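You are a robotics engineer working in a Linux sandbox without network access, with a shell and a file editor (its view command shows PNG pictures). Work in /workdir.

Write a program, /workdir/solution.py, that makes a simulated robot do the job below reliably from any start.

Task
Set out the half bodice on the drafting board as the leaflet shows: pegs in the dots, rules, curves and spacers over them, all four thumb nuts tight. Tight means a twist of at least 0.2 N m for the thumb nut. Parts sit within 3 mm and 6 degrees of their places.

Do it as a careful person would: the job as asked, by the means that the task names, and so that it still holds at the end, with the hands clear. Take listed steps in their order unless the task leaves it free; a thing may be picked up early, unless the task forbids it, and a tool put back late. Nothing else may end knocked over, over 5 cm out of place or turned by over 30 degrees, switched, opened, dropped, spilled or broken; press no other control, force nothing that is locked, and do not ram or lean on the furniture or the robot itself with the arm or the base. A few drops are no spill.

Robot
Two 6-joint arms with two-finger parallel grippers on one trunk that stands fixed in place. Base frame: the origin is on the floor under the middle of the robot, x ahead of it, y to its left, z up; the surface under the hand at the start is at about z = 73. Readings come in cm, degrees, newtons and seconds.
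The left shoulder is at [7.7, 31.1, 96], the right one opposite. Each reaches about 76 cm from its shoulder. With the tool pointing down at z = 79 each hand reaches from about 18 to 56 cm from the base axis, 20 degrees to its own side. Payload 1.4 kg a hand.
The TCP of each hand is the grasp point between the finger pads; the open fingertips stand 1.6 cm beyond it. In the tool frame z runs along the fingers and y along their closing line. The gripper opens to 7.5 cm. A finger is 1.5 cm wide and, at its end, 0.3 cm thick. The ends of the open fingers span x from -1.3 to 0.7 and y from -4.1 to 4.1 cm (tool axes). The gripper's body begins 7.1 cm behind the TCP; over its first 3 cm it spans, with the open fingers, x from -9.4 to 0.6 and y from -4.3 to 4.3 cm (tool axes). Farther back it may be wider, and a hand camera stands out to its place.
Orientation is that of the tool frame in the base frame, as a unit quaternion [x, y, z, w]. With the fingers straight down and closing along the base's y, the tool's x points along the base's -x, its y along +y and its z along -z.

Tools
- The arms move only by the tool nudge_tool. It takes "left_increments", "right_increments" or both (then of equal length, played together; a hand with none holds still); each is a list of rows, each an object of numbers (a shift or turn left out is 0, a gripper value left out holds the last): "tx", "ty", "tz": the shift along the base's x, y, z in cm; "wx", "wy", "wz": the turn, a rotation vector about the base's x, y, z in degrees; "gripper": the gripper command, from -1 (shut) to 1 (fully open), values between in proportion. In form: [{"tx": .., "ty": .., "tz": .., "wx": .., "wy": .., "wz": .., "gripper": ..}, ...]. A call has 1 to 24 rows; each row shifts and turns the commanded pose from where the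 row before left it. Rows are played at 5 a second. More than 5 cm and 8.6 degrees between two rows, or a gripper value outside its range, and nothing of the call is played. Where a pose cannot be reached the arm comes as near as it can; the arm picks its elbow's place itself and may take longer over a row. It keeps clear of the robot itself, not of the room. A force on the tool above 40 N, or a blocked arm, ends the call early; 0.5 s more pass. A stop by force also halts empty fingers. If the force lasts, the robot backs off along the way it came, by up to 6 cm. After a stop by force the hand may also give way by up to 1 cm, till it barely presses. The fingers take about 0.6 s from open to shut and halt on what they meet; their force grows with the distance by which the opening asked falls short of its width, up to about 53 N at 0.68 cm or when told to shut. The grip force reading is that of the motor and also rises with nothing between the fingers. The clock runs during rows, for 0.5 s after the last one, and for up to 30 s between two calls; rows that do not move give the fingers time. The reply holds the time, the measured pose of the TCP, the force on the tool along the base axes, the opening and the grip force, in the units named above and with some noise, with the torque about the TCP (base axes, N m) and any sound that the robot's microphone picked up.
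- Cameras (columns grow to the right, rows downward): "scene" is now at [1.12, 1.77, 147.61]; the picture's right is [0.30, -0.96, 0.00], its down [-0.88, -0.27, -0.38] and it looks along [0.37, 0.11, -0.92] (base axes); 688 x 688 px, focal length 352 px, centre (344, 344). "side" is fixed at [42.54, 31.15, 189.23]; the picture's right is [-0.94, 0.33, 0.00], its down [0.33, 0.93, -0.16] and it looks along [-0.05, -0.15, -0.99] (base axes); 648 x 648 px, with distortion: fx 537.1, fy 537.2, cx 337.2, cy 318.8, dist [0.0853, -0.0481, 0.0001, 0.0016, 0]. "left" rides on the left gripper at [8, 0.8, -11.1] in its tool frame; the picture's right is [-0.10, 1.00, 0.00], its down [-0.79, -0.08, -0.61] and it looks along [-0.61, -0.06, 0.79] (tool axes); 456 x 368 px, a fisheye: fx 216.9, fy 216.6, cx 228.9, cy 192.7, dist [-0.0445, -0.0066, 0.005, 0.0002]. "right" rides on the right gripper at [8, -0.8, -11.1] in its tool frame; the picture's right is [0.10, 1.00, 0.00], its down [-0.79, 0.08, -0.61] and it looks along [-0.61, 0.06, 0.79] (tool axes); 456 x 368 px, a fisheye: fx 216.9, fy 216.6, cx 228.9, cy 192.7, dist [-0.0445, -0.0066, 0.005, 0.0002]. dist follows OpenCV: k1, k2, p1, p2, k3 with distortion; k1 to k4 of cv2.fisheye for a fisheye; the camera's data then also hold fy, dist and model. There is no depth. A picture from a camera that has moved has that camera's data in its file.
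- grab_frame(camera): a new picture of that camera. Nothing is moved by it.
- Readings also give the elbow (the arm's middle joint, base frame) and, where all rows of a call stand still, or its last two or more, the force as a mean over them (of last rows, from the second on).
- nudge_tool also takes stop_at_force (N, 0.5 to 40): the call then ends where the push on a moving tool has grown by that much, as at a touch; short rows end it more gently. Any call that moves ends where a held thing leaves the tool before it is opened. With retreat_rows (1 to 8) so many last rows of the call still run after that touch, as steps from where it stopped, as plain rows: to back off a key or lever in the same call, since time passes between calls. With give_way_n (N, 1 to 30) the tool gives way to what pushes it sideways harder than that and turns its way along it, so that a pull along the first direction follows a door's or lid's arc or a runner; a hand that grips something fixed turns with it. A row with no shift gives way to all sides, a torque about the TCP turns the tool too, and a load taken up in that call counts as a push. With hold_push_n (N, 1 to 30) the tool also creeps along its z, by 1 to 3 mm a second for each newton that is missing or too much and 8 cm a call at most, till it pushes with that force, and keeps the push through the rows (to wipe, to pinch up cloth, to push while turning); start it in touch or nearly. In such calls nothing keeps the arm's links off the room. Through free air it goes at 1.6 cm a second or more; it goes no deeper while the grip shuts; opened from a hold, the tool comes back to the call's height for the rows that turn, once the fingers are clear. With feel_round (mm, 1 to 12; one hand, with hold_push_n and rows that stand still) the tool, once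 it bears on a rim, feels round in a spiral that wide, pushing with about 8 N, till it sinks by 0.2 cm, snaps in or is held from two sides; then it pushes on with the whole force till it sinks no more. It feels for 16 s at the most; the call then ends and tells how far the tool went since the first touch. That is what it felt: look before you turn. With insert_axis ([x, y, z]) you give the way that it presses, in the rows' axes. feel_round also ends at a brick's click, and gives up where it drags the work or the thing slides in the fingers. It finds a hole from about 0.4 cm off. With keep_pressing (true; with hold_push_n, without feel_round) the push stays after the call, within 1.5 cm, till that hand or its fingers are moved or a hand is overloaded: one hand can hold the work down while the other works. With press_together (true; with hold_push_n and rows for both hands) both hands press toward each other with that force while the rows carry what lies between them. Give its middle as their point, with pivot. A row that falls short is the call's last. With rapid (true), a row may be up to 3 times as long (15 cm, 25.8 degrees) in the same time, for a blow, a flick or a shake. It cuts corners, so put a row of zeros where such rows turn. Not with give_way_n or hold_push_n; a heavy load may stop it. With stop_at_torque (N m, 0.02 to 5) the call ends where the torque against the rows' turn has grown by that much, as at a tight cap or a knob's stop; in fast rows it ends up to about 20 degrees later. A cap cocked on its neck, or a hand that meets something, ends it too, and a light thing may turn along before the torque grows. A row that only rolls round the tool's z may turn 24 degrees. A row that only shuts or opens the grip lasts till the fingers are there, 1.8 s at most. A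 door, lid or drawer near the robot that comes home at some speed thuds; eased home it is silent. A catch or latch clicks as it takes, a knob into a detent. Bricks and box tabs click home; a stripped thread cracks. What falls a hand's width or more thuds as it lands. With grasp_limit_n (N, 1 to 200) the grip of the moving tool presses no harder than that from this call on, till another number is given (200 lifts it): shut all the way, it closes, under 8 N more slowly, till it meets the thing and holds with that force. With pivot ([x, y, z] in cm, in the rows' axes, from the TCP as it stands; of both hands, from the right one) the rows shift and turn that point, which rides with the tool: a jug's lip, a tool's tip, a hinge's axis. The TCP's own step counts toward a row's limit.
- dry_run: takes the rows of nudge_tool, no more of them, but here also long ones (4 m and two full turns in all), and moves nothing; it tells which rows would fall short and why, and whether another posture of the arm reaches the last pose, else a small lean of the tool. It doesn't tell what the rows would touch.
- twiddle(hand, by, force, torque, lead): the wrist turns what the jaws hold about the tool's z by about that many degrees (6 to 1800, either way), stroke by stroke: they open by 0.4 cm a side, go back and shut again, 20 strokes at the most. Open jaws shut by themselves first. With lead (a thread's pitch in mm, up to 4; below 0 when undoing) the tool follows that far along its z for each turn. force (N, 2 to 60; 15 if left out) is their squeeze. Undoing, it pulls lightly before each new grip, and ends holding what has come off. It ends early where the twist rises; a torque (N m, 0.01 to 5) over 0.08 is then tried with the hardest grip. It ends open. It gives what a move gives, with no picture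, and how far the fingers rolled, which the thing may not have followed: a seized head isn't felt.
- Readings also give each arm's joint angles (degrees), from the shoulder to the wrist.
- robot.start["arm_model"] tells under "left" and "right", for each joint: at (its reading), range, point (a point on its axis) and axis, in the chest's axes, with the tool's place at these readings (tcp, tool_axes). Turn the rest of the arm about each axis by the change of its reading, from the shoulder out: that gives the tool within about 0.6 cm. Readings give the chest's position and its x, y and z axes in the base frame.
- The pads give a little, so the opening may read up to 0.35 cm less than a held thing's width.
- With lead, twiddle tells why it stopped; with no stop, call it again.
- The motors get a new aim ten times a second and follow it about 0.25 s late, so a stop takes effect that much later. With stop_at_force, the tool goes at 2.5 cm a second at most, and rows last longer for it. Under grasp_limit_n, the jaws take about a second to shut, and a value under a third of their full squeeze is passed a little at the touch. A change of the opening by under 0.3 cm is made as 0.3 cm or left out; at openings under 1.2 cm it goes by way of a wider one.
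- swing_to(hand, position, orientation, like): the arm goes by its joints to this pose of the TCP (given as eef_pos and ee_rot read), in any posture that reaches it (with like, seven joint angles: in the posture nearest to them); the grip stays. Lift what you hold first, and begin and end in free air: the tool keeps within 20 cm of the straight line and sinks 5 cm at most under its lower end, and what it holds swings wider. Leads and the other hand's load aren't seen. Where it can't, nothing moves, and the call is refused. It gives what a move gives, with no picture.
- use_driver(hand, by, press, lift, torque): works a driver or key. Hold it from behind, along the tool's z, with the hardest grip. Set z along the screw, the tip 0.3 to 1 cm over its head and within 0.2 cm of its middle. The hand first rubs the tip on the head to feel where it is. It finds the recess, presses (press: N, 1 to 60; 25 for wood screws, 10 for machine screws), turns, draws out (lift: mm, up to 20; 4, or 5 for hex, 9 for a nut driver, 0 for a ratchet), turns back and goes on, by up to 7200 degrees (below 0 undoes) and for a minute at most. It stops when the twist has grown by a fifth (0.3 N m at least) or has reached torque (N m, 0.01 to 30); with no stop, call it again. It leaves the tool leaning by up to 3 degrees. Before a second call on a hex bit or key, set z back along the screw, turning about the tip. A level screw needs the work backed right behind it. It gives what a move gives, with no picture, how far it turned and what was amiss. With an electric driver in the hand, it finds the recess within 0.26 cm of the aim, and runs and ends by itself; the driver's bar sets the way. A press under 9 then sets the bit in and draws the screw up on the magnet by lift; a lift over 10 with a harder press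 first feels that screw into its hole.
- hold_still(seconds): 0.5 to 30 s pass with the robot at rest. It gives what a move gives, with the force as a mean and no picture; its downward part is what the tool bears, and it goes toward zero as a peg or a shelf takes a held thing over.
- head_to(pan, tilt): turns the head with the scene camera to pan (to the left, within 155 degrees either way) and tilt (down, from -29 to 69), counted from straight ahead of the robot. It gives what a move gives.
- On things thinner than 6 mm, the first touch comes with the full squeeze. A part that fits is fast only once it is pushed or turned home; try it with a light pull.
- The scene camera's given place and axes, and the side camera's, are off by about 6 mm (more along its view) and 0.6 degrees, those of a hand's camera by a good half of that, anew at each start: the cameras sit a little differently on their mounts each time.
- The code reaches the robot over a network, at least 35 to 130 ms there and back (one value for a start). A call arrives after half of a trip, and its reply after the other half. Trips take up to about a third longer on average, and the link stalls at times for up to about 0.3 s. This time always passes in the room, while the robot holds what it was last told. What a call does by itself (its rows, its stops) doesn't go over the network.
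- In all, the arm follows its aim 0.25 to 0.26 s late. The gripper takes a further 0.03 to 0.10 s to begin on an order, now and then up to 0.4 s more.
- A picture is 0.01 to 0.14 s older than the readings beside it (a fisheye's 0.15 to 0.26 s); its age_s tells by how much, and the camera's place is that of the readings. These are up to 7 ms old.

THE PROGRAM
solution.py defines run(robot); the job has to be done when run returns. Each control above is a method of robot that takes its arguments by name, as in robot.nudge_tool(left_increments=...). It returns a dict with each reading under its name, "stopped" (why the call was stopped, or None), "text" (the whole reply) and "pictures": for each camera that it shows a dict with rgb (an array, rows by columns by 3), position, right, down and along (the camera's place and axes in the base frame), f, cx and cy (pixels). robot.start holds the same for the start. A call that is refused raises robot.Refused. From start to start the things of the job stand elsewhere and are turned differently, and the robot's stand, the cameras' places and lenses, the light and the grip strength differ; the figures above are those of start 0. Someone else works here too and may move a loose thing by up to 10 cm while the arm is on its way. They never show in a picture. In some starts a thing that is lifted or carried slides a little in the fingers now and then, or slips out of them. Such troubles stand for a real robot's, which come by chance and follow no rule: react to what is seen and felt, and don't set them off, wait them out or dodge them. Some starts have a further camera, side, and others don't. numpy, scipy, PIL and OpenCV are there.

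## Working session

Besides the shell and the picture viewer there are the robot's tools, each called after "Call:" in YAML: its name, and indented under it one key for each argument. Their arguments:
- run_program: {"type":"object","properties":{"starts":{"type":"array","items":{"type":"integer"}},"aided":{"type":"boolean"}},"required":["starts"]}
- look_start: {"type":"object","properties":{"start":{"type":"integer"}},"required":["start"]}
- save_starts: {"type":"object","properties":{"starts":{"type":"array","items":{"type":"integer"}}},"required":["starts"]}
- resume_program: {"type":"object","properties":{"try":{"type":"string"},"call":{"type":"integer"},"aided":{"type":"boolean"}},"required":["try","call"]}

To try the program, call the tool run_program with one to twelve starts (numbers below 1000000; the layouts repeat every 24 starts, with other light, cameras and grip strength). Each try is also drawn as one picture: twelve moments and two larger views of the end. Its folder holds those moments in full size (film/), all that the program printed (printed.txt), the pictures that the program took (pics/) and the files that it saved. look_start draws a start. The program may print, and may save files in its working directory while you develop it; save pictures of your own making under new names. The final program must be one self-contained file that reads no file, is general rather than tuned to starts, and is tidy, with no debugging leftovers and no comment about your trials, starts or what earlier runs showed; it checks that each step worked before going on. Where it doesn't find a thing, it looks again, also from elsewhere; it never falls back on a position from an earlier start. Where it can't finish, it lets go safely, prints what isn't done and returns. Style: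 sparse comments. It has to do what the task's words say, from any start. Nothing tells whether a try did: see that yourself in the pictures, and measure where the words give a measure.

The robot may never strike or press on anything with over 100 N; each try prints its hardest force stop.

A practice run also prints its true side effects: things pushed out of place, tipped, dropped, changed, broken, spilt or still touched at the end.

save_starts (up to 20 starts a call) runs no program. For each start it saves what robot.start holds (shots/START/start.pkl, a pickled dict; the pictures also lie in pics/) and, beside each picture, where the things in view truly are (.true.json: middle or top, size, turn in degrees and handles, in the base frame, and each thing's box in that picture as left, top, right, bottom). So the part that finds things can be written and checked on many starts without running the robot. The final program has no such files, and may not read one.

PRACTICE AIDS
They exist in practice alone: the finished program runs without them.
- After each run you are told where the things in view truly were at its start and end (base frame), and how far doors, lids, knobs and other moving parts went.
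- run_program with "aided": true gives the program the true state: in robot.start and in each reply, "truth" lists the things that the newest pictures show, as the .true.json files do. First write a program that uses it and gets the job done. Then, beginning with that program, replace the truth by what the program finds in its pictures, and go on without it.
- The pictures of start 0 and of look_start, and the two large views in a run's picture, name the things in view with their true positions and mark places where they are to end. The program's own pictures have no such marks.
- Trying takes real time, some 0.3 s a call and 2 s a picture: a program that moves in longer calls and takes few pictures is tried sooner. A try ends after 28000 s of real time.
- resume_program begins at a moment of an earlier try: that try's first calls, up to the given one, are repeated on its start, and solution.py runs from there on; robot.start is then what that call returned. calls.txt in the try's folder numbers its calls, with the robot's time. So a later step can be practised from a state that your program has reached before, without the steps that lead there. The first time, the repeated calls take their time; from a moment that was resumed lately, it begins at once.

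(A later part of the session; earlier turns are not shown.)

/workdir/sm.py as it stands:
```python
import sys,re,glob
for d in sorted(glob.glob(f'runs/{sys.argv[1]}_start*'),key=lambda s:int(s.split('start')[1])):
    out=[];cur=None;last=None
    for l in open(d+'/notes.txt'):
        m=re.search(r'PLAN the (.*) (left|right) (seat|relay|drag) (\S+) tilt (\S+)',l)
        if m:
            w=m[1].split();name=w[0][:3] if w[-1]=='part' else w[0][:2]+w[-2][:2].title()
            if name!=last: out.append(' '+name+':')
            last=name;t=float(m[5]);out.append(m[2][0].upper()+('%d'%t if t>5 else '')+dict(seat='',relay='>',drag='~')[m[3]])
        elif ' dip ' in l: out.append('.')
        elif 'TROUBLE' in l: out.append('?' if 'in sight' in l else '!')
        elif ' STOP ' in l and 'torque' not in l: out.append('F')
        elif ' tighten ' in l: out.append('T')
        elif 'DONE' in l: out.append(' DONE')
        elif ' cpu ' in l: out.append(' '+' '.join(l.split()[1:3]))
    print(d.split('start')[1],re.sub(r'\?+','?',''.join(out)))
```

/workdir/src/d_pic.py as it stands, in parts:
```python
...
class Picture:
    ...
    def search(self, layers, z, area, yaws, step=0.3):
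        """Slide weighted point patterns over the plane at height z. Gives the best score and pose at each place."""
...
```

Call:
run_program:
  starts: [30,34,37,38,39,40,41,42,44,45,46,47]
  aided: true

```text
start 30: the program ran to its end; ended at 1596 s after 986 calls; force stops 0; side effects: none; picture: runs/033_start30/film.png
truly, at the start (base frame, cm): drafting board middle [37.7, 13.1, 75.9], turned -90.0 degrees; brass peg middle [58.3, 33.6, 75.8], turned 85.0 degrees; brass peg middle [57.9, 29.6, 75.8], turned 85.0 degrees; brass peg middle [57.6, 25.6, 75.8], turned 85.0 degrees; brass peg middle [57.3, 21.6, 75.8], turned 85.0 degrees; brass peg middle [57.0, 17.6, 75.8], turned 85.0 degrees; blue centre line rule middle [46.0, 40.5, 73.4], turned 1.0 degrees; red armhole line rule middle [45.9, 51.3, 73.4], turned -4.0 degrees; green side seam rule middle [33.9, -17.4, 73.4], turned 6.0 degrees; yellow chest line rule middle [34.7, 46.1, 73.4], turned -179.0 degrees; orange waist line rule middle [39.2, 59.4, 73.4], turned -15.0 degrees; purple neckline curve middle [29.3, -31.0, 73.4], turned -165.0 degrees; teal shoulder rule middle [53.9, -19.9, 73.4], turned -110.0 degrees; pink armhole curve middle [43.4, -38.2, 73.4], turned 113.0 degrees; black spacer middle [63.1, 8.4, 73.4], turned -83.0 degrees; black spacer middle [55.8, 12.3, 73.4], turned -14.0 degrees
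truly, at the end (base frame, cm): drafting board middle [37.7, 13.1, 75.9], turned -90.0 degrees; brass peg middle [30.8, 20.8, 76.0], turned 44.0 degrees; brass peg middle [49.8, 10.5, 76.0], turned 65.0 degrees; brass peg middle [49.9, 25.8, 76.0], turned 78.0 degrees; brass peg middle [30.9, 31.0, 76.0], turned 135.0 degrees; brass peg middle [30.8, 10.6, 76.0], turned 60.0 degrees; blue centre line rule middle [49.8, 9.3, 75.6], turned -90.0 degrees; red armhole line rule middle [30.9, 20.8, 75.6], turned -91.0 degrees; green side seam rule middle [26.8, 1.7, 75.6], turned 98.0 degrees; yellow chest line rule middle [37.8, 10.5, 76.4], turned 179.0 degrees; orange waist line rule middle [38.8, -7.2, 76.4], turned 0.0 degrees; purple neckline curve middle [45.6, 29.6, 76.4], turned -90.0 degrees; teal shoulder rule middle [53.9, -19.9, 73.4], turned -110.0 degrees; pink armhole curve middle [28.2, 15.7, 77.2], turned -90.0 degrees; black spacer middle [30.8, 20.7, 76.4], turned -129.0 degrees; black spacer middle [41.1, 33.4, 75.6], turned 14.0 degrees

start 34: the program ran to its end; ended at 1404 s after 829 calls; force stops 0; side effects: none; picture: runs/033_start34/film.png
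truly, at the start (base frame, cm): drafting board middle [33.1, 12.1, 75.9], turned -93.0 degrees; brass peg middle [56.1, 33.4, 75.8], turned 86.0 degrees; brass peg middle [55.9, 29.4, 75.8], turned 86.0 degrees; brass peg middle [55.6, 25.5, 75.8], turned 86.0 degrees; brass peg middle [55.3, 21.5, 75.8], turned 86.0 degrees; brass peg middle [55.0, 17.5, 75.8], turned 86.0 degrees; blue centre line rule middle [39.8, 40.7, 73.4], turned 1.0 degrees; red armhole line rule middle [27.8, 50.9, 73.4], turned 0.0 degrees; green side seam rule middle [29.8, -18.0, 73.4], turned 1.0 degrees; yellow chest line rule middle [39.7, 46.1, 73.4], turned 180.0 degrees; orange waist line rule middle [44.8, 58.9, 73.4], turned 14.0 degrees; purple neckline curve middle [25.1, -27.4, 73.4], turned -78.0 degrees; teal shoulder rule middle [47.5, -25.4, 73.4], turned 96.0 degrees; pink armhole curve middle [37.4, -27.4, 73.4], turned -90.0 degrees; black spacer middle [56.4, 1.6, 73.4], turned -19.0 degrees; black spacer middle [58.6, 12.6, 73.4], turned 7.0 degrees
truly, at the end (base frame, cm): drafting board middle [33.1, 12.1, 75.9], turned -93.0 degrees; brass peg middle [26.0, 10.0, 76.0], turned -48.0 degrees; brass peg middle [26.5, 20.1, 76.0], turned 162.0 degrees; brass peg middle [45.7, 24.1, 76.0], turned -18.0 degrees; brass peg middle [45.0, 8.9, 76.0], turned -43.0 degrees; brass peg middle [27.1, 30.3, 76.0], turned 12.0 degrees; blue centre line rule middle [45.0, 7.7, 75.6], turned -93.0 degrees; red armhole line rule middle [26.6, 20.1, 75.6], turned -93.0 degrees; green side seam rule middle [21.7, 1.3, 75.6], turned 95.0 degrees; yellow chest line rule middle [33.1, 9.5, 76.4], turned 177.0 degrees; orange waist line rule middle [33.3, -8.2, 76.4], turned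 -3.0 degrees; purple neckline curve middle [41.5, 28.1, 76.6], turned -94.0 degrees; teal shoulder rule middle [31.6, 2.1, 75.6], turned -169.0 degrees; pink armhole curve middle [23.8, 15.1, 77.2], turned -93.0 degrees; black spacer middle [27.0, 30.2, 76.4], turned -73.0 degrees; black spacer middle [26.6, 20.1, 76.4], turned -92.0 degrees

start 37: the program ran to its end; ended at 1506 s after 891 calls; force stops 0; side effects: none; picture: runs/033_start37/film.png
truly, at the start (base frame, cm): drafting board middle [35.8, 24.0, 75.9], turned -89.0 degrees; brass peg middle [57.6, 37.8, 75.8], turned 91.0 degrees; brass peg middle [57.7, 33.8, 75.8], turned 91.0 degrees; brass peg middle [57.7, 29.8, 75.8], turned 91.0 degrees; brass peg middle [57.8, 25.8, 75.8], turned 91.0 degrees; brass peg middle [57.9, 21.8, 75.8], turned 91.0 degrees; blue centre line rule middle [42.4, 50.8, 73.4], turned 0.0 degrees; red armhole line rule middle [39.9, 61.6, 73.4], turned 0.0 degrees; green side seam rule middle [32.7, -4.9, 73.4], turned -1.0 degrees; yellow chest line rule middle [38.3, 56.7, 73.4], turned 180.0 degrees; orange waist line rule middle [36.2, 67.2, 73.4], turned 179.0 degrees; purple neckline curve middle [31.0, -18.5, 73.4], turned 8.0 degrees; teal shoulder rule middle [57.9, -28.2, 73.4], turned 139.0 degrees; pink armhole curve middle [44.6, -16.4, 73.4], turned -88.0 degrees; black spacer middle [55.6, 12.6, 73.4], turned 85.0 degrees; black spacer middle [62.8, 27.3, 73.4], turned 20.0 degrees
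truly, at the end (base frame, cm): drafting board middle [35.8, 24.0, 75.9], turned -89.0 degrees; brass peg middle [47.9, 21.6, 76.0], turned 106.0 degrees; brass peg middle [47.7, 36.8, 76.0], turned 106.0 degrees; brass peg middle [28.6, 41.7, 76.0], turned 165.0 degrees; brass peg middle [28.8, 21.4, 76.0], turned 45.0 degrees; blue centre line rule middle [47.8, 20.3, 75.6], turned -89.0 degrees; red armhole line rule middle [28.8, 31.6, 75.6], turned 91.0 degrees; green side seam rule middle [25.1, 12.5, 75.6], turned -82.0 degrees; yellow chest line rule middle [35.9, 21.4, 76.4], turned -180.0 degrees; orange waist line rule middle [37.2, 3.7, 76.4], turned -179.0 degrees; purple neckline curve middle [43.2, 40.6, 76.4], turned -90.0 degrees; teal shoulder rule middle [33.6, 43.1, 77.2], turned -166.0 degrees; pink armhole curve middle [26.2, 26.5, 77.2], turned -90.0 degrees; black spacer middle [38.8, 44.4, 75.6], turned 126.0 degrees; black spacer middle [28.7, 31.6, 76.4], turned 94.0 degrees; black spacer middle [28.7, 41.8, 76.4], turned 79.0 degrees

start 38: the program ran to its end; ended at 1455 s after 894 calls; force stops 0; side effects: none; picture: runs/033_start38/film.png
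truly, at the start (base frame, cm): drafting board middle [34.5, 16.7, 75.9], turned -92.0 degrees; brass peg middle [53.5, 40.0, 75.8], turned 90.0 degrees; brass peg middle [53.5, 36.0, 75.8], turned 90.0 degrees; brass peg middle [53.5, 32.0, 75.8], turned 90.0 degrees; brass peg middle [53.5, 28.0, 75.8], turned 90.0 degrees; brass peg middle [53.5, 24.0, 75.8], turned 90.0 degrees; blue centre line rule middle [38.6, 46.4, 73.4], turned 0.0 degrees; red armhole line rule middle [30.6, 68.8, 73.4], turned 19.0 degrees; green side seam rule middle [31.2, -12.1, 73.4], turned -1.0 degrees; yellow chest line rule middle [35.0, 51.1, 73.4], turned -180.0 degrees; orange waist line rule middle [31.7, 58.9, 73.4], turned 3.0 degrees; purple neckline curve middle [22.5, -24.6, 73.4], turned -92.0 degrees; teal shoulder rule middle [45.9, -17.8, 73.4], turned -98.0 degrees; pink armhole curve middle [35.3, -26.2, 73.4], turned -81.0 degrees; black spacer middle [58.3, 36.2, 73.4], turned -85.0 degrees; black spacer middle [60.2, -11.8, 73.4], turned -26.0 degrees
truly, at the end (base frame, cm): drafting board middle [34.5, 16.7, 75.9], turned -92.0 degrees; brass peg middle [27.4, 14.3, 76.0], turned 44.0 degrees; brass peg middle [46.9, 29.1, 76.0], turned 44.0 degrees; brass peg middle [28.0, 34.7, 76.0], turned 13.0 degrees; brass peg middle [27.7, 24.5, 76.0], turned 13.0 degrees; brass peg middle [46.5, 13.9, 76.0], turned 136.0 degrees; blue centre line rule middle [46.4, 12.7, 75.6], turned -91.0 degrees; red armhole line rule middle [27.6, 24.4, 75.6], turned -92.0 degrees; green side seam rule middle [23.3, 5.5, 75.6], turned 97.0 degrees; yellow chest line rule middle [34.5, 14.1, 76.4], turned 179.0 degrees; orange waist line rule middle [35.1, -3.6, 76.4],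 turned -2.0 degrees; purple neckline curve middle [42.6, 33.0, 76.4], turned -92.0 degrees; teal shoulder rule middle [45.9, -17.8, 73.4], turned -98.0 degrees; pink armhole curve middle [35.3, -26.2, 73.4], turned -81.0 degrees; black spacer middle [27.7, 24.5, 76.4], turned -67.0 degrees; black spacer middle [27.9, 34.6, 76.4], turned 83.0 degrees

start 39: the program ran to its end; ended at 1446 s after 878 calls; force stops 1, the hardest at 41 N; side effects: none; picture: runs/033_start39/film.png
truly, at the start (base frame, cm): drafting board middle [31.3, 12.5, 75.9], turned -90.0 degrees; brass peg middle [56.9, 34.8, 75.8], turned 85.0 degrees; brass peg middle [56.5, 30.9, 75.8], turned 85.0 degrees; brass peg middle [56.2, 26.9, 75.8], turned 85.0 degrees; brass peg middle [55.8, 22.9, 75.8], turned 85.0 degrees; brass peg middle [55.4, 18.9, 75.8], turned 85.0 degrees; blue centre line rule middle [36.5, 40.5, 73.4], turned 0.0 degrees; red armhole line rule middle [38.6, 50.8, 73.4], turned -3.0 degrees; green side seam rule middle [28.2, -17.4, 73.4], turned 8.0 degrees; yellow chest line rule middle [33.2, 45.4, 73.4], turned -179.0 degrees; orange waist line rule middle [35.9, 59.2, 73.4], turned -13.0 degrees; purple neckline curve middle [24.7, -31.6, 73.4], turned -103.0 degrees; teal shoulder rule middle [45.2, -25.2, 73.4], turned -73.0 degrees; pink armhole curve middle [45.8, -37.8, 73.4], turned 3.0 degrees; black spacer middle [56.9, 9.4, 73.4], turned -74.0 degrees; black spacer middle [53.6, 13.5, 73.4], turned 8.0 degrees
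truly, at the end (base frame, cm): drafting board middle [31.4, 12.5, 75.9], turned -90.0 degrees; brass peg middle [24.3, 9.9, 76.0], turned -76.0 degrees; brass peg middle [24.3, 20.2, 76.0], turned 165.0 degrees; brass peg middle [24.4, 30.3, 76.0], turned -165.0 degrees; brass peg middle [43.4, 9.9, 76.0], turned -45.0 degrees; brass peg middle [43.5, 25.2, 76.0], turned -14.0 degrees; blue centre line rule middle [43.4, 8.7, 75.6], turned -90.0 degrees; red armhole line rule middle [24.4, 20.1, 75.6], turned -90.0 degrees; green side seam rule middle [20.5, 1.0, 75.6], turned 98.0 degrees; yellow chest line rule middle [31.4, 10.0, 76.4], turned 180.0 degrees; orange waist line rule middle [32.5, -7.8, 76.4], turned 0.0 degrees; purple neckline curve middle [39.0, 29.0, 76.5], turned -90.0 degrees; teal shoulder rule middle [30.2, -2.5, 75.6], turned -8.0 degrees; pink armhole curve middle [21.7, 15.1, 77.2], turned -89.0 degrees; black spacer middle [24.2, 20.2, 76.4], turned -127.0 degrees; black spacer middle [34.5, 32.8, 75.6], turned -70.0 degrees

start 40: the program ran to its end; ended at 1442 s after 871 calls; force stops 0; side effects: none; picture: runs/033_start40/film.png
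truly, at the start (base frame, cm): drafting board middle [31.7, 7.4, 75.9], turned -90.0 degrees; brass peg middle [51.6, 30.4, 75.8], turned 88.0 degrees; brass peg middle [51.5, 26.4, 75.8], turned 88.0 degrees; brass peg middle [51.4, 22.4, 75.8], turned 88.0 degrees; brass peg middle [51.3, 18.4, 75.8], turned 88.0 degrees; brass peg middle [51.2, 14.4, 75.8], turned 88.0 degrees; blue centre line rule middle [36.3, 36.8, 73.4], turned 1.0 degrees; red armhole line rule middle [30.4, 49.7, 73.4], turned 2.0 degrees; green side seam rule middle [31.8, -19.8, 73.4], turned 1.0 degrees; yellow chest line rule middle [35.6, 41.8, 73.4], turned 178.0 degrees; orange waist line rule middle [36.5, 57.3, 73.4], turned 14.0 degrees; purple neckline curve middle [25.4, -34.9, 73.4], turned -105.0 degrees; teal shoulder rule middle [54.9, -41.0, 73.4], turned -8.0 degrees; pink armhole curve middle [37.4, -32.4, 73.4], turned -90.0 degrees; black spacer middle [56.3, -1.7, 73.4], turned -174.0 degrees; black spacer middle [56.2, 3.0, 73.4], turned -1.0 degrees
truly, at the end (base frame, cm): drafting board middle [31.7, 7.4, 75.9], turned -90.0 degrees; brass peg middle [43.7, 20.1, 76.0], turned 64.0 degrees; brass peg middle [43.8, 4.9, 76.0], turned 41.0 degrees; brass peg middle [24.7, 15.1, 76.0], turned 85.0 degrees; brass peg middle [24.7, 25.2, 76.0], turned 105.0 degrees; brass peg middle [24.7, 4.9, 76.0], turned 105.0 degrees; blue centre line rule middle [43.8, 3.7, 75.6], turned -90.0 degrees; red armhole line rule middle [24.7, 15.0, 75.6], turned -90.0 degrees; green side seam rule middle [20.9, -4.1, 75.6], turned 98.0 degrees; yellow chest line rule middle [31.8, 4.9, 76.4], turned -180.0 degrees; orange waist line rule middle [32.9, -12.9, 76.4], turned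 0.0 degrees; purple neckline curve middle [39.3, 23.9, 76.6], turned -90.0 degrees; teal shoulder rule middle [54.9, -41.0, 73.4], turned -8.0 degrees; pink armhole curve middle [22.2, 10.0, 77.2], turned -90.0 degrees; black spacer middle [24.7, 25.2, 76.4], turned -105.0 degrees; black spacer middle [24.6, 15.1, 76.4], turned 70.0 degrees

start 41: the program ran to its end; ended at 1478 s after 929 calls; force stops 0; side effects: none; picture: runs/033_start41/film.png
truly, at the start (base frame, cm): drafting board middle [32.5, 13.0, 75.9], turned -91.0 degrees; brass peg middle [53.1, 29.7, 75.8], turned 98.0 degrees; brass peg middle [53.6, 25.7, 75.8], turned 98.0 degrees; brass peg middle [54.2, 21.8, 75.8], turned 98.0 degrees; brass peg middle [54.8, 17.8, 75.8], turned 98.0 degrees; brass peg middle [55.3, 13.8, 75.8], turned 98.0 degrees; blue centre line rule middle [39.2, 40.5, 73.4], turned 1.0 degrees; red armhole line rule middle [31.3, 53.8, 73.4], turned -7.0 degrees; green side seam rule middle [28.0, -14.2, 73.4], turned -1.0 degrees; yellow chest line rule middle [42.6, 47.0, 73.4], turned 179.0 degrees; orange waist line rule middle [33.4, 61.3, 73.4], turned 8.0 degrees; purple neckline curve middle [22.8, -26.9, 73.4], turned -96.0 degrees; teal shoulder rule middle [53.0, -14.3, 73.4], turned 175.0 degrees; pink armhole curve middle [35.1, -31.1, 73.4], turned 89.0 degrees; black spacer middle [55.8, -6.2, 73.4], turned 93.0 degrees; black spacer middle [53.7, 3.5, 73.4], turned 83.0 degrees
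truly, at the end (base frame, cm): drafting board middle [32.5, 13.0, 75.9], turned -91.0 degrees; brass peg middle [44.8, 25.5, 76.0], turned 15.0 degrees; brass peg middle [44.6, 10.2, 76.0], turned 149.0 degrees; brass peg middle [25.8, 30.9, 76.0], turned -106.0 degrees; brass peg middle [25.6, 20.7, 76.0], turned -46.0 degrees; brass peg middle [25.5, 10.5, 76.0], turned -46.0 degrees; blue centre line rule middle [44.5, 9.1, 75.6], turned -91.0 degrees; red armhole line rule middle [25.6, 20.7, 75.6], turned -91.0 degrees; green side seam rule middle [21.5, 1.8, 75.6], turned 97.0 degrees; yellow chest line rule middle [32.6, 10.5, 76.4], turned 179.0 degrees; orange waist line rule middle [33.4, -7.3, 76.4], turned -1.0 degrees; purple neckline curve middle [40.4, 29.3, 76.6], turned -91.0 degrees; teal shoulder rule middle [53.0, -14.3, 73.4], turned 175.0 degrees; pink armhole curve middle [23.0, 15.7, 77.2], turned -91.0 degrees; black spacer middle [25.7, 20.8, 76.4], turned 142.0 degrees; black spacer middle [36.1, 33.3, 75.6], turned 119.0 degrees

start 42: the program ran to its end; ended at 1366 s after 827 calls; force stops 0; side effects: none; picture: runs/033_start42/film.png
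truly, at the start (base frame, cm): drafting board middle [31.8, 16.6, 75.9], turned -90.0 degrees; brass peg middle [53.1, 36.5, 75.8], turned 89.0 degrees; brass peg middle [53.0, 32.5, 75.8], turned 89.0 degrees; brass peg middle [52.9, 28.5, 75.8], turned 89.0 degrees; brass peg middle [52.8, 24.5, 75.8], turned 89.0 degrees; brass peg middle [52.7, 20.5, 75.8], turned 89.0 degrees; blue centre line rule middle [35.1, 46.1, 73.4], turned 1.0 degrees; red armhole line rule middle [28.7, 60.4, 73.4], turned -18.0 degrees; green side seam rule middle [31.2, -12.4, 73.4], turned -3.0 degrees; yellow chest line rule middle [35.0, 51.1, 73.4], turned 180.0 degrees; orange waist line rule middle [35.8, 70.7, 73.4], turned -13.0 degrees; purple neckline curve middle [22.0, -22.6, 73.4], turned -85.0 degrees; teal shoulder rule middle [49.8, -19.5, 73.4], turned 91.0 degrees; pink armhole curve middle [35.0, -25.0, 73.4], turned -83.0 degrees; black spacer middle [53.6, 50.8, 73.4], turned 158.0 degrees; black spacer middle [57.0, 9.8, 73.4], turned 83.0 degrees
truly, at the end (base frame, cm): drafting board middle [31.8, 16.6, 75.9], turned -90.0 degrees; brass peg middle [43.9, 29.3, 76.0], turned 15.0 degrees; brass peg middle [43.9, 14.1, 76.0], turned -11.0 degrees; brass peg middle [24.8, 24.2, 76.0], turned -45.0 degrees; brass peg middle [24.7, 34.4, 76.0], turned -135.0 degrees; brass peg middle [24.8, 14.0, 76.0], turned 105.0 degrees; blue centre line rule middle [43.8, 12.9, 75.6], turned -90.0 degrees; red armhole line rule middle [24.7, 24.2, 75.6], turned -90.0 degrees; green side seam rule middle [20.9, 5.1, 75.6], turned -82.0 degrees; yellow chest line rule middle [31.9, 14.1, 76.4], turned -180.0 degrees; orange waist line rule middle [33.0, -3.6, 76.4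], turned -180.0 degrees; purple neckline curve middle [39.4, 33.2, 76.4], turned -90.0 degrees; teal shoulder rule middle [29.8, 35.7, 77.2], turned 14.0 degrees; pink armhole curve middle [22.3, 19.2, 77.2], turned -91.0 degrees; black spacer middle [35.0, 37.0, 75.6], turned 151.0 degrees; black spacer middle [24.8, 24.2, 76.4], turned -15.0 degrees

start 44: the program ran to its end; ended at 1497 s after 947 calls; force stops 1, the hardest at 40 N; side effects: none; picture: runs/033_start44/film.png
truly, at the start (base frame, cm): drafting board middle [32.4, 21.8, 75.9], turned -91.0 degrees; brass peg middle [52.4, 43.5, 75.8], turned 91.0 degrees; brass peg middle [52.4, 39.5, 75.8], turned 91.0 degrees; brass peg middle [52.5, 35.5, 75.8], turned 91.0 degrees; brass peg middle [52.6, 31.5, 75.8], turned 91.0 degrees; brass peg middle [52.7, 27.5, 75.8], turned 91.0 degrees; blue centre line rule middle [39.1, 51.1, 73.4], turned 3.0 degrees; red armhole line rule middle [35.4, 61.1, 73.4], turned 1.0 degrees; green side seam rule middle [27.6, -5.5, 73.4], turned 1.0 degrees; yellow chest line rule middle [31.4, 56.5, 73.4], turned -179.0 degrees; orange waist line rule middle [40.1, 71.6, 73.4], turned -27.0 degrees; purple neckline curve middle [23.2, -18.0, 73.4], turned -90.0 degrees; teal shoulder rule middle [55.6, -24.6, 73.4], turned -63.0 degrees; pink armhole curve middle [35.9, -23.5, 73.4], turned -86.0 degrees; black spacer middle [59.0, 30.8, 73.4], turned -133.0 degrees; black spacer middle [57.5, 36.7, 73.4], turned -12.0 degrees
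truly, at the end (base frame, cm): drafting board middle [32.4, 21.8, 75.9], turned -91.0 degrees; brass peg middle [25.3, 19.4, 76.0], turned 14.0 degrees; brass peg middle [25.6, 29.6, 76.0], turned 65.0 degrees; brass peg middle [25.9, 39.8, 76.0], turned 65.0 degrees; brass peg middle [44.7, 34.2, 76.0], turned 104.0 degrees; brass peg middle [44.4, 19.0, 76.0], turned 97.0 degrees; blue centre line rule middle [44.4, 17.8, 75.6], turned -91.0 degrees; red armhole line rule middle [25.6, 29.5, 75.6], turned 88.0 degrees; green side seam rule middle [21.3, 10.6, 75.6], turned -83.0 degrees; yellow chest line rule middle [32.4, 19.2, 76.4], turned 178.0 degrees; orange waist line rule middle [33.1, 1.5, 76.4], turned 179.0 degrees; purple neckline curve middle [40.3, 38.1, 76.5], turned -92.0 degrees; teal shoulder rule middle [55.6, -24.6, 73.4], turned -63.0 degrees; pink armhole curve middle [35.9, -23.5, 73.4], turned -86.0 degrees; black spacer middle [25.5, 29.6, 76.4], turned -31.0 degrees; black spacer middle [36.1, 42.0, 75.6], turned 168.0 degrees

start 45: the program ran to its end; ended at 1413 s after 843 calls; force stops 0; side effects: none; picture: runs/033_start45/film.png
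truly, at the start (base frame, cm): drafting board middle [33.7, 28.3, 75.9], turned -87.0 degrees; brass peg middle [53.5, 50.0, 75.8], turned 90.0 degrees; brass peg middle [53.5, 46.0, 75.8], turned 90.0 degrees; brass peg middle [53.5, 42.0, 75.8], turned 90.0 degrees; brass peg middle [53.5, 38.0, 75.8], turned 90.0 degrees; brass peg middle [53.5, 34.0, 75.8], turned 90.0 degrees; blue centre line rule middle [39.2, 55.7, 73.4], turned 0.0 degrees; red armhole line rule middle [29.1, 68.9, 73.4], turned -5.0 degrees; green side seam rule middle [31.9, -1.0, 73.4], turned -3.0 degrees; yellow chest line rule middle [37.0, 62.7, 73.4], turned -178.0 degrees; orange waist line rule middle [29.7, 80.2, 73.4], turned -162.0 degrees; purple neckline curve middle [26.2, -10.0, 73.4], turned -91.0 degrees; teal shoulder rule middle [47.3, -17.2, 73.4], turned 110.0 degrees; pink armhole curve middle [38.1, -13.7, 73.4], turned -90.0 degrees; black spacer middle [52.9, 28.6, 73.4], turned 84.0 degrees; black spacer middle [57.3, 27.1, 73.4], turned 166.0 degrees
truly, at the end (base frame, cm): drafting board middle [33.7, 28.3, 75.9], turned -87.0 degrees; brass peg middle [26.8, 25.4, 76.0], turned 138.0 degrees; brass peg middle [26.3, 35.6, 76.0], turned -162.0 degrees; brass peg middle [25.8, 45.7, 76.0], turned 41.0 degrees; brass peg middle [45.2, 41.6, 76.0], turned 18.0 degrees; brass peg middle [45.9, 26.3, 76.0], turned 9.0 degrees; blue centre line rule middle [45.9, 25.1, 75.6], turned -87.0 degrees; red armhole line rule middle [26.3, 35.5, 75.6], turned 93.0 degrees; green side seam rule middle [23.5, 16.4, 75.6], turned -79.0 degrees; yellow chest line rule middle [33.9, 25.7, 76.4], turned -177.0 degrees; orange waist line rule middle [35.9, 8.1, 76.4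], turned -177.0 degrees; purple neckline curve middle [40.5, 45.2, 76.4], turned -88.0 degrees; teal shoulder rule middle [30.8, 47.3, 77.2], turned -164.0 degrees; pink armhole curve middle [24.0, 30.5, 77.2], turned -87.0 degrees; black spacer middle [35.8, 48.7, 75.6], turned -174.0 degrees; black spacer middle [26.4, 35.7, 76.4], turned -60.0 degrees

start 46: the program ran to its end; ended at 1723 s after 977 calls; force stops 0; side effects: none; picture: runs/033_start46/film.png
truly, at the start (base frame, cm): drafting board middle [38.0, 13.1, 75.9], turned -94.0 degrees; brass peg middle [59.0, 32.6, 75.8], turned 90.0 degrees; brass peg middle [59.0, 28.6, 75.8], turned 90.0 degrees; brass peg middle [59.0, 24.6, 75.8], turned 90.0 degrees; brass peg middle [59.0, 20.6, 75.8], turned 90.0 degrees; brass peg middle [59.0, 16.6, 75.8], turned 90.0 degrees; blue centre line rule middle [41.1, 41.3, 73.4], turned 0.0 degrees; red armhole line rule middle [37.8, 52.4, 73.4], turned 0.0 degrees; green side seam rule middle [36.1, -14.8, 73.4], turned -1.0 degrees; yellow chest line rule middle [40.0, 46.1, 73.4], turned 180.0 degrees; orange waist line rule middle [45.5, 59.5, 73.4], turned -5.0 degrees; purple neckline curve middle [33.6, -25.1, 73.4], turned -25.0 degrees; teal shoulder rule middle [45.4, -25.0, 73.4], turned -91.0 degrees; pink armhole curve middle [71.8, -30.1, 73.4], turned 80.0 degrees; black spacer middle [61.3, 45.6, 73.4], turned 91.0 degrees; black spacer middle [58.8, 10.2, 73.4], turned 176.0 degrees
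truly, at the end (base frame, cm): drafting board middle [38.0, 13.1, 75.9], turned -94.0 degrees; brass peg middle [49.9, 9.8, 76.0], turned 79.0 degrees; brass peg middle [50.9, 25.0, 76.0], turned -174.0 degrees; brass peg middle [32.2, 31.3, 76.0], turned -15.0 degrees; brass peg middle [31.6, 21.2, 76.0], turned -31.0 degrees; brass peg middle [30.9, 11.1, 76.0], turned -55.0 degrees; blue centre line rule middle [41.1, 41.3, 73.4], turned 0.0 degrees; red armhole line rule middle [31.6, 21.2, 75.6], turned -94.0 degrees; green side seam rule middle [26.5, 2.3, 75.6], turned 95.0 degrees; yellow chest line rule middle [40.0, 46.1, 73.4], turned 180.0 degrees; orange waist line rule middle [45.5, 59.5, 73.4], turned -5.0 degrees; purple neckline curve middle [33.6, -25.1, 73.4], turned -25.0 degrees; teal shoulder rule middle [45.4, -25.0, 73.4], turned -91.0 degrees; pink armhole curve middle [71.8, -30.1, 73.4], turned 80.0 degrees; black spacer middle [61.3, 45.6, 73.4], turned 91.0 degrees; black spacer middle [58.8, 10.2, 73.4], turned 176.0 degrees

start 47: the program ran to its end; ended at 1573 s after 1061 calls; force stops 1, the hardest at 40 N; side effects: none; picture: runs/033_start47/film.png
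truly, at the start (base frame, cm): drafting board middle [31.9, 12.0, 75.9], turned -90.0 degrees; brass peg middle [57.4, 28.1, 75.8], turned 84.0 degrees; brass peg middle [57.0, 24.1, 75.8], turned 84.0 degrees; brass peg middle [56.6, 20.1, 75.8], turned 84.0 degrees; brass peg middle [56.1, 16.2, 75.8], turned 84.0 degrees; brass peg middle [55.7, 12.2, 75.8], turned 84.0 degrees; blue centre line rule middle [35.0, 38.8, 73.4], turned 0.0 degrees; red armhole line rule middle [40.7, 66.5, 73.4], turned 173.0 degrees; green side seam rule middle [29.9, -17.5, 73.4], turned -6.0 degrees; yellow chest line rule middle [43.0, 44.1, 73.4], turned 178.0 degrees; orange waist line rule middle [37.4, 54.7, 73.4], turned 8.0 degrees; purple neckline curve middle [29.6, -29.4, 73.4], turned -88.0 degrees; teal shoulder rule middle [32.5, -41.2, 73.4], turned -30.0 degrees; pink armhole curve middle [46.9, -27.0, 73.4], turned -162.0 degrees; black spacer middle [53.4, -2.2, 73.4], turned 60.0 degrees; black spacer middle [51.5, 6.7, 73.4], turned 122.0 degrees
truly, at the end (base frame, cm): drafting board middle [31.9, 12.0, 75.9], turned -90.0 degrees; brass peg middle [24.9, 9.5, 76.0], turned -15.0 degrees; brass peg middle [24.9, 19.6, 76.0], turned 165.0 degrees; brass peg middle [43.9, 24.7, 76.0], turned -26.0 degrees; brass peg middle [44.0, 9.4, 76.0], turned 75.0 degrees; brass peg middle [24.9, 29.8, 76.0], turned -15.0 degrees; blue centre line rule middle [43.9, 8.3, 75.6], turned -90.0 degrees; red armhole line rule middle [25.0, 19.6, 75.6], turned 90.0 degrees; green side seam rule middle [21.1, 0.5, 75.6], turned 98.0 degrees; yellow chest line rule middle [32.0, 9.4, 76.4], turned 180.0 degrees; orange waist line rule middle [33.1, -8.3, 76.4], turned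 0.0 degrees; purple neckline curve middle [29.6, -29.4, 73.4], turned -88.0 degrees; teal shoulder rule middle [32.5, -41.2, 73.4], turned -30.0 degrees; pink armhole curve middle [46.9, -27.0, 73.4], turned -162.0 degrees; black spacer middle [24.9, 29.8, 76.4], turned 167.0 degrees; black spacer middle [35.1, 32.4, 75.6], turned 161.0 degrees
```

```bash
cd /workdir && python3 sm.py 033; grep -H "TROUBLE\|SHORT\| STOP " runs/033_*/notes.txt | sed 's/runs.033_start//; s/.notes.txt//' | cut -c1-230
```

```text
30  peNe:L20. peCh:L20.. peSh:L20.. peMi:L20.. peAr:L20.... gre:R. red:L10. blu:L10. spNa:L20. spSh:L28. spMi:L43~L28. ora:L10. yel:L. pur:R>!R>L. pin:R10..! t1595 w2273
34  peNe:L. peCh:L. peSh:L.. peMi:L.. peAr:L10. gre:R!L.F red:L. blu:L. spNa:L20. spSh:L35.. spMi:L35~L. ora:L10. yel:L. pur:R10>L. pin:R10.. tea:R>! t1404 w2142
37  peNe:L20. peCh:L20. peSh:L20. peMi:L. peAr:L20.... gre:L. red:L. blu:L. spNa:L20. spSh:L28. spMi:L35. ora:L10. yel:L. pur:R>L. pin:R28. tea:R10>L. thWa:R20..! t1505 w2574
38  peNe:L10.. peCh:L10.. peSh:L.. peMi:L. peAr:L10....... gre:R. red:L.. blu:L. spNa:L20. spSh:R28>L. spMi:L42>L. ora:L. yel:L. pur:R20>L.! t1454 w2120
39  peNe:L. peCh:L. peSh:L20.... peMi:L20.. peAr:L20. gre:L. red:L. blu:L. spNa:L. spSh:R20>L. spMi:L35. ora:L!L. yel:L. pur:R10>L. pin:R10>L.F tea:R>! t1446 w2134
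40  peNe:L. peCh:L. peSh:L. peMi:L. peAr:L. gre:R>L. red:L. blu:L. spNa:L28. spSh:R35. spMi:R35. ora:L10. yel:L. pur:R10>L. pin:R.! t1442 w2190
41  peNe:L.. peCh:L.. peSh:L. peMi:L. peAr:L. gre:L. red:L. blu:L. spNa:L28.. spSh:R>L. spMi:R35. ora:L.... yel:L. pur:R20>L. pin:R10.! t1478 w2174
42  peNe:L. peCh:L. peSh:L.. peMi:L. peAr:L.. gre:L10.F red:L. blu:L. spNa:L20. spSh:L35!L. spMi:L35~L. ora:L. yel:L. pur:R20>L. pin:R20. tea:R>L.! t1365 w2147
44  peNe:L10.. peCh:L10.. peSh:L.. peMi:L..F peAr:L10. gre:L. red:L. blu:L. spNa:L20. spSh:R48>L. spMi:L35~L. ora:L25~LL. yel:L. pur:R20>L.! t1496 w2142
45  peNe:L. peCh:L. peSh:L.. peMi:L.. peAr:L. gre:L. red:L. blu:L. spNa:L. spSh:L20. spMi:L20. ora:L28... yel:L. pur:L.. pin:L20. tea:R10>L.! t1412 w2265
46  peNe:L. peCh:L35........!L10. peSh:L. peMi:L10. peAr:L10. gre:R........!R. red:L.! t1722 w2169
47  peNe:L. peCh:L35.F....... peSh:L10.. peMi:L20.. peAr:L42.... gre:R>L. red:L10. blu:L. spNa:L20. spSh:L28. spMi:R20. ora:L10.. yel:L.! t1573 w2108
30:c801 t1301 w1739 TROUBLE the fingers came down on something beside the purple
30:    if not NT[1:] and (time.time()-W0>WALL or NT[0]>=TROUBLES): NT.append(1);raise Enough()
34:c338 t623 w693 TROUBLE the fingers came down on something beside the green
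34:c378 t696 w777 SHORT 0 25 ["left hand out of reach, approached as far as the arm can: row 8 (row 8: the arm would meet the robot's body; short by 0.8 cm and 2.0 degrees)", "left joints allow a turn about the tool's z of: [0.0, 
34:c379 t697 w778 SHORT 0 25 ["left hand out of reach, approached as far as the arm can: row 1 (row 1: the arm would meet the robot's body; short by 1.9 cm and 4.0 degrees)", "left joints allow a turn about the tool's z of: [0.0, 
34:c380 t698 w780 SHORT 0 4 ["left hand out of reach, approached as far as the arm can: row 1 (row 1: the arm would meet the robot's body; short by 0.5 cm and 0.0 degrees)", "left joints allow a turn about the tool's z of: [0.0, -
34:c382 t700 w784 STOP stopped in row 1 (left hand): the arm was blocked (hand on something outside); the commanded pose is now the measured one
34:c382 t700 w784 SHORT 0 6 ["left joints allow a turn about the tool's z of: [0.0, -150.0]", 'stops so far: 1', 'stopped in row 1 (left hand): the arm was blocked (hand on something outside); the commanded pose is now the measure
34:    if not NT[1:] and (time.time()-W0>WALL or NT[0]>=TROUBLES): NT.append(1);raise Enough()
37:    if not NT[1:] and (time.time()-W0>WALL or NT[0]>=TROUBLES): NT.append(1);raise Enough()
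38:c459 t750 w941 SHORT 0 24 ["right hand out of reach, approached as far as the arm can: row 11 (row 11: the arm would meet the robot's body; short by 0.5 cm and 1.0 degrees)", "right joints allow a turn about the tool's z of: [1
38:c460 t751 w944 SHORT 0 25 ["right hand out of reach, approached as far as the arm can: row 3 (row 3: the arm would meet the robot's body; short by 1.3 cm and 3.0 degrees)", "right joints allow a turn about the tool's z of: [90.
38:c464 t757 w955 SHORT 0 3 ["right hand out of reach, approached as far as the arm can: row 1 (row 1: the arm would meet the robot's body; short by 0.5 cm and 1.0 degrees)", "right joints allow a turn about the tool's z of: [0.0,
38:    if not NT[1:] and (time.time()-W0>WALL or NT[0]>=TROUBLES): NT.append(1);raise Enough()
39:c382 t634 w753 SHORT 0 25 ["left hand out of reach, approached as far as the arm can: row 7 (row 7: the arm would meet the robot's body; short by 0.8 cm and 2.0 degrees)", "left joints allow a turn about the tool's z of: [10.0,
39:c383 t635 w754 SHORT 0 26 ["left hand out of reach, approached as far as the arm can: row 1 (row 1: the arm would meet the robot's body; short by 1.8 cm and 4.0 degrees)", "left joints allow a turn about the tool's z of: [10.0,
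39:c387 t640 w760 SHORT 0 2 ["left hand out of reach, approached as far as the arm can: row 1 (row 1: the arm would meet the robot's body; short by 1.2 cm and 1.0 degrees)", "left joints allow a turn about the tool's z of: [10.0, 
39:c605 t981 w1306 TROUBLE the fingers did not close on the orange
39:c843 t1388 w2024 SHORT 0 25 ["left hand out of reach, approached as far as the arm can: row 8 (row 8: the arm would meet the robot's body; short by 1.0 cm and 2.0 degrees)", "left joints allow a turn about the tool's z of: [0.0
39:c845 t1390 w2043 STOP stopped in row 2 (left hand): the force on the tool passed its limit at 41 N (the readings are from after the stop); the commanded pose is now the measured one
39:c845 t1390 w2043 SHORT 0 4 ["left joints allow a turn about the tool's z of: [0.0, -190.0]", 'stops so far: 1, the hardest at 41 N', 'stopped in row 2 (left hand): the force on the tool passed its limit at 41 N (the readings ar
39:    if not NT[1:] and (time.time()-W0>WALL or NT[0]>=TROUBLES): NT.append(1);raise Enough()
40:c403 t705 w801 SHORT 0 25 ["left hand out of reach, approached as far as the arm can: row 8 (row 8: the arm would meet the robot's body; short by 0.8 cm and 2.0 degrees)", "left joints allow a turn about the tool's z of: [0.0, 
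40:c404 t706 w803 SHORT 0 24 ["left hand out of reach, approached as far as the arm can: row 1 (row 1: the arm would meet the robot's body; short by 3.7 cm and 8.0 degrees)", "left joints allow a turn about the tool's z of: [0.0, 
40:c407 t709 w811 SHORT 0 6 ["left hand out of reach, approached as far as the arm can: row 1 (row 1: the arm would meet the robot's body; short by 1.2 cm and 1.0 degrees)", "left joints allow a turn about the tool's z of: [0.0, -
40:c566 t937 w1175 SHORT 0 24 ["left hand out of reach, approached as far as the arm can: row 2 (row 2: the arm would meet the robot's body; short by 0.6 cm and 1.0 degrees)", "left joints allow a turn about the tool's z of: [130.
40:c567 t938 w1179 SHORT 0 4 ["left hand out of reach, approached as far as the arm can: row 1 (row 1: the arm would meet the robot's body; short by 0.8 cm and 1.0 degrees)", "left joints allow a turn about the tool's z of: [130.0
40:    if not NT[1:] and (time.time()-W0>WALL or NT[0]>=TROUBLES): NT.append(1);raise Enough()
41:c323 t563 w646 SHORT 0 25 ["left hand out of reach, approached as far as the arm can: row 8 (row 8: the arm would meet the robot's body; short by 0.5 cm and 1.0 degrees)", "left joints allow a turn about the tool's z of: [0.0, 
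41:c327 t568 w655 SHORT 0 2 ["left hand out of reach, approached as far as the arm can: row 1 (row 1: the arm would meet the robot's body; short by 1.9 cm and 3.0 degrees)", "left joints allow a turn about the tool's z of: [0.0, -
41:    if not NT[1:] and (time.time()-W0>WALL or NT[0]>=TROUBLES): NT.append(1);raise Enough()
42:c291 t508 w583 SHORT 0 25 ["left hand out of reach, approached as far as the arm can: row 8 (row 8: the arm would meet the robot's body; short by 0.6 cm and 2.0 degrees)", "left joints allow a turn about the tool's z of: [10.0,
42:c292 t509 w585 SHORT 0 26 ["left hand out of reach, approached as far as the arm can: row 1 (row 1: the arm would meet the robot's body; short by 1.7 cm and 4.0 degrees)", "left joints allow a turn about the tool's z of: [10.0,
42:c297 t515 w598 STOP stopped in row 2 (left hand): the arm was blocked (hand on something outside); the commanded pose is now the measured one
42:c297 t515 w598 SHORT 0 6 ["left joints allow a turn about the tool's z of: [10.0, -150.0]", 'stops so far: 1', 'stopped in row 2 (left hand): the arm was blocked (hand on something outside); the commanded pose is now the measur
42:c472 t776 w1015 TROUBLE the fingers did not close on the spacer
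42:    if not NT[1:] and (time.time()-W0>WALL or NT[0]>=TROUBLES): NT.append(1);raise Enough()
44:c350 t559 w689 STOP stopped in row 5 (left hand): the force on the tool passed its limit at 40 N (the readings are from after the stop); the commanded pose is now the measured one
44:c350 t559 w689 SHORT 0 5 ["left joints allow a turn about the tool's z of: [170.0, -80.0]", 'stops so far: 1, the hardest at 40 N', 'stopped in row 5 (left hand): the force on the tool passed its limit at 40 N (the readings are
44:    if not NT[1:] and (time.time()-W0>WALL or NT[0]>=TROUBLES): NT.append(1);raise Enough()
45:c641 t1073 w1485 SHORT 0 24 ["left hand out of reach, approached as far as the arm can: row 1 (row 1: the arm would meet the robot's body; short by 0.5 cm and 1.0 degrees)", "left joints allow a turn about the tool's z of: [170
45:    if not NT[1:] and (time.time()-W0>WALL or NT[0]>=TROUBLES): NT.append(1);raise Enough()
46:c316 t549 w663 TROUBLE the peg does not go on
46:c578 t995 w1257 SHORT 0 33 ["right hand out of reach, approached as far as the arm can: row 15 (row 15: the arm would meet the robot's body; short by 2.4 cm and 6.0 degrees)", "right joints allow a turn about the tool's z of: [
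46:c625 t1078 w1373 SHORT 0 27 ["right hand out of reach, approached as far as the arm can: row 12 (row 12: the arm would meet the robot's body; short by 2.3 cm and 6.0 degrees)", "right joints allow a turn about the tool's z of: 
46:c630 t1095 w1401 SHORT 0 32 ["right hand out of reach, approached as far as the arm can: row 14 (row 14: the arm would meet the robot's body; short by 2.1 cm and 5.0 degrees)", "right joints allow a turn about the tool's z of: 
46:c664 t1145 w1471 SHORT 0 24 ["right hand out of reach, approached as far as the arm can: row 11 (row 11: the arm would meet the robot's body; short by 0.5 cm and 1.0 degrees)", "right joints allow a turn about the tool's z of: 
46:c669 t1159 w1493 SHORT 0 26 ["right hand out of reach, approached as far as the arm can: row 11 (row 11: the arm would meet the robot's body; short by 2.1 cm and 5.0 degrees)", "right joints allow a turn about the tool's z of: 
46:c674 t1174 w1518 SHORT 0 34 ["right hand out of reach, approached as far as the arm can: row 15 (row 15: the arm would meet the robot's body; short by 0.4 cm and 1.0 degrees)", "right joints allow a turn about the tool's z of: 
46:c741 t1290 w1637 SHORT 0 28 ["right hand out of reach, approached as far as the arm can: row 11 (row 11: the arm would meet the robot's body; short by 0.3 cm and 1.0 degrees)", "right joints allow a turn about the tool's z of: 
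46:c746 t1306 w1654 SHORT 0 32 ["right hand out of reach, approached as far as the arm can: row 14 (row 14: the arm would meet the robot's body; short by 2.7 cm and 7.0 degrees)", "right joints allow a turn about the tool's z of: 
46:c805 t1409 w1748 SHORT 0 27 ["right hand out of reach, approached as far as the arm can: row 11 (row 11: the arm would meet the robot's body; short by 1.8 cm and 4.0 degrees)", "right joints allow a turn about the tool's z of: 
46:c836 t1454 w1793 SHORT 0 24 ["right hand out of reach, approached as far as the arm can: row 11 (row 11: the arm would meet the robot's body; short by 0.5 cm and 1.0 degrees)", "right joints allow a turn about the tool's z of: 
46:c841 t1467 w1808 SHORT 0 25 ["right hand out of reach, approached as far as the arm can: row 11 (row 11: the arm would meet the robot's body; short by 1.9 cm and 5.0 degrees)", "right joints allow a turn about the tool's z of: 
46:c877 t1543 w1912 SHORT 0 32 ["right hand out of reach, approached as far as the arm can: row 14 (row 14: the arm would meet the robot's body; short by 1.9 cm and 5.0 degrees)", "right joints allow a turn about the tool's z of: 
46:c881 t1549 w1926 TROUBLE the green does not go on
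46:    if not NT[1:] and (time.time()-W0>WALL or NT[0]>=TROUBLES): NT.append(1);raise Enough()
47:c233 t419 w456 STOP stopped in row 4 (left hand): the force on the tool passed its limit at 40 N (the readings are from after the stop); the commanded pose is now the measured one
47:c233 t419 w456 SHORT 0 4 ["left joints allow a turn about the tool's z of: [120.0, -120.0]", 'stops so far: 1, the hardest at 40 N', 'stopped in row 4 (left hand): the force on the tool passed its limit at 40 N (the readings ar
47:    if not NT[1:] and (time.time()-W0>WALL or NT[0]>=TROUBLES): NT.append(1);raise Enough()
```

```bash
cd /workdir && grep -H "SHORT" runs/033_*/notes.txt | sed 's/runs.033_start//; s/.notes.txt//' | python3 -c "
import sys,re
for l in sys.stdin:
    m=re.search(r'row (\d+): the arm would meet.*?short by (\S+) cm and (\S+) deg',l)
    print(l.split()[0],l.split()[4:6],m and m.groups(),l[l.rindex('['):].strip())
"; grep -m1 SHORT runs/033_start34/notes.txt; sed -n '/c37[0-9] \|c38[0-9] /p' runs/033_start34/notes.txt | grep -v " held \| board " | cut -c1-170; head -5 runs/033_start34/calls.txt; sed -n '376,382p' runs/033_start34/calls.txt | cut -c1-300
```

```text
34:c378 ['0', '25'] ('8', '0.8', '2.0') [-60.  28. 121.  28.   6.  26.]
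34:c379 ['0', '25'] ('1', '1.9', '4.0') [-60.  28. 121.  28.   6.  26.]
34:c380 ['0', '4'] ('1', '0.5', '0.0') [-60.  28. 121.  27.   6.  26.]
34:c382 ['0', '6'] None [-60.  20. 117.  40.   7.  26.]
38:c459 ['0', '24'] ('11', '0.5', '1.0') [ 67.  45.  90.  42.  -2. -27.]
38:c460 ['0', '25'] ('3', '1.3', '3.0') [ 67.  45.  90.  42.  -2. -26.]
38:c464 ['0', '3'] ('1', '0.5', '1.0') [ 66.  43.  89.  58.  -3. -23.]
39:c382 ['0', '25'] ('7', '0.8', '2.0') [-62.  37. 106.  38.   9.  18.]
39:c383 ['0', '26'] ('1', '1.8', '4.0') [-62.  37. 106.  38.  10.  18.]
39:c387 ['0', '2'] ('1', '1.2', '1.0') [-62.  31. 104.  46.  12.  17.]
39:c843 ['0', '25'] ('8', '1.0', '2.0') [-45.  13. 140.  26.   2.  53.]
39:c845 ['0', '4'] None [-45.  14. 140.  26.   2.  54.]
40:c403 ['0', '25'] ('8', '0.8', '2.0') [-68.  51.  79.  48.   8.  18.]
40:c404 ['0', '24'] ('1', '3.7', '8.0') [-68.  51.  79.  48.   8.  18.]
40:c407 ['0', '6'] ('1', '1.2', '1.0') [-68.  46.  75.  57.   9.  16.]
40:c566 ['0', '24'] ('2', '0.6', '1.0') [ -6.  12. 151. -14.  -3.  -1.]
40:c567 ['0', '4'] ('1', '0.8', '1.0') [ -6.  13. 151. -15.  -3.  -1.]
41:c323 ['0', '25'] ('8', '0.5', '1.0') [-63.  36. 108.  36.   4.  19.]
41:c327 ['0', '2'] ('1', '1.9', '3.0') [-63.  30. 106.  49.   7.  22.]
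42:c291 ['0', '25'] ('8', '0.6', '2.0') [-58.  24. 121.  28.  11.  25.]
42:c292 ['0', '26'] ('1', '1.7', '4.0') [-58.  25. 121.  27.  11.  25.]
42:c297 ['0', '6'] None [-58.  20. 118.  36.  12.  24.]
44:c350 ['0', '5'] None [  7.  15. 144.  22.   0. -40.]
45:c641 ['0', '24'] ('1', '0.5', '1.0') [-44.  23. 127.   7. -21. -44.]
46:c578 ['0', '33'] ('15', '2.4', '6.0') [ 63.  44.  95.  50.  -3. -30.]
46:c625 ['0', '27'] ('12', '2.3', '6.0') [ 64.  44.  94.  52.  -3. -30.]
46:c630 ['0', '32'] ('14', '2.1', '5.0') [ 64.  43.  96.  47.  -3. -32.]
46:c664 ['0', '24'] ('11', '0.5', '1.0') [ 64.  42.  93.  44.  -5. -32.]
46:c669 ['0', '26'] ('11', '2.1', '5.0') [ 64.  43.  93.  47.  -4. -31.]
46:c674 ['0', '34'] ('15', '0.4', '1.0') [ 64.  43.  94.  48.  -4. -31.]
46:c741 ['0', '28'] ('11', '0.3', '1.0') [ 64.  44.  94.  50.  -2. -31.]
46:c746 ['0', '32'] ('14', '2.7', '7.0') [ 64.  43.  95.  48.  -2. -32.]
46:c805 ['0', '27'] ('11', '1.8', '4.0') [ 64.  44.  94.  48.  -2. -31.]
46:c836 ['0', '24'] ('11', '0.5', '1.0') [ 64.  45.  88.  50.  -4. -31.]
46:c841 ['0', '25'] ('11', '1.9', '5.0') [ 65.  46.  89.  50.  -2. -30.]
46:c877 ['0', '32'] ('14', '1.9', '5.0') [ 65.  47.  89.  53.  -1. -30.]
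47:c233 ['0', '4'] None [-27.  31. 120.  -5.   3.   3.]
c378 t696 w777 SHORT 0 25 ["left hand out of reach, approached as far as the arm can: row 8 (row 8: the arm would meet the robot's body; short by 0.8 cm and 2.0 degrees)", "left joints allow a turn about the tool's z of: [0.0, -150.0]"] [-60.  28. 121.  28.   6.  26.]
c370 t684 w756 aim step [-0.05 -0.06 -0.13] miss 0.46 over 0.47
c372 t687 w760 dip 0.45 0.43 [ 0.91 -1.67  0.14 -0.67] [-0.4, 1.6, 1.3]
c373 t689 w763 down 1.89 [ 0.01 -0.81] [0.13 0.14 0.03] [-0.7, -1.1, 1.7]
c374 t691 w765 down 0.72 [-0.41 -0.75] [-0.07  0.05  0.01] [0.5, -0.3, 2.3]
c375 t692 w769 down 0.07 [-0.17 -0.59] [-0.07  0.06 -0.06] [0.4, 0.7, 7.7]
c376 t694 w772 down 0.05 [-0.28 -0.6 ] [-0.08  0.09 -0.05] [-1.6, 0.2, 9.6]
c377 t694 w773 TRUTH green [([21.7, 1.3, 75.8], 95.0, 4)]
c378 t696 w777 SHORT 0 25 ["left hand out of reach, approached as far as the arm can: row 8 (row 8: the arm would meet the robot's body; short by 0.8 cm and 2.0 degrees)"
c379 t697 w778 SHORT 0 25 ["left hand out of reach, approached as far as the arm can: row 1 (row 1: the arm would meet the robot's body; short by 1.9 cm and 4.0 degrees)"
c379 t697 w778 rocked 4 0.06 [-0.26 -1.13]
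c380 t698 w780 SHORT 0 4 ["left hand out of reach, approached as far as the arm can: row 1 (row 1: the arm would meet the robot's body; short by 0.5 cm and 0.0 degrees)",
c380 t698 w780 down 0.02 [-0.47 -1.29] [-0.29  0.12  0.25] [-1.4, 3.5, 9.4]
c382 t700 w784 STOP stopped in row 1 (left hand): the arm was blocked (hand on something outside); the commanded pose is now the measured one
c382 t700 w784 SHORT 0 6 ["left joints allow a turn about the tool's z of: [0.0, -150.0]", 'stops so far: 1', 'stopped in row 1 (left hand): the arm was blocked (hand on 
c384 t701 w787 confirm #384 green 0.87 118 True [-0.35 -0.99  0.43] [ 0.34  0.11 -0.1 ]
c384 t701 w787 TRUTH green [([21.7, 1.3, 75.6], 95.0, 0)]
c384 t701 w787 CHECKPOINT
c384 t701 w787 PLAN the red part left seat 1.60 tilt 0.00 [ 36.  38. 113.  29.  -2.  37.] [-41.  20. 136.  24.  -0.  54.]
c389 t712 w797 sight #389 red 0.99 163 moved [-0.45  1.69] -0.01
1 4.8 s nudge_tool
2 10.3 s nudge_tool
3 14.1 s nudge_tool
4 14.2 s grab_frame
5 20.9 s nudge_tool
376 694.1 s nudge_tool
377 694.2 s grab_frame
378 696.4 s nudge_tool
379 697.2 s nudge_tool
380 698.0 s nudge_tool
381 699.4 s nudge_tool
382 700.2 s nudge_tool
```

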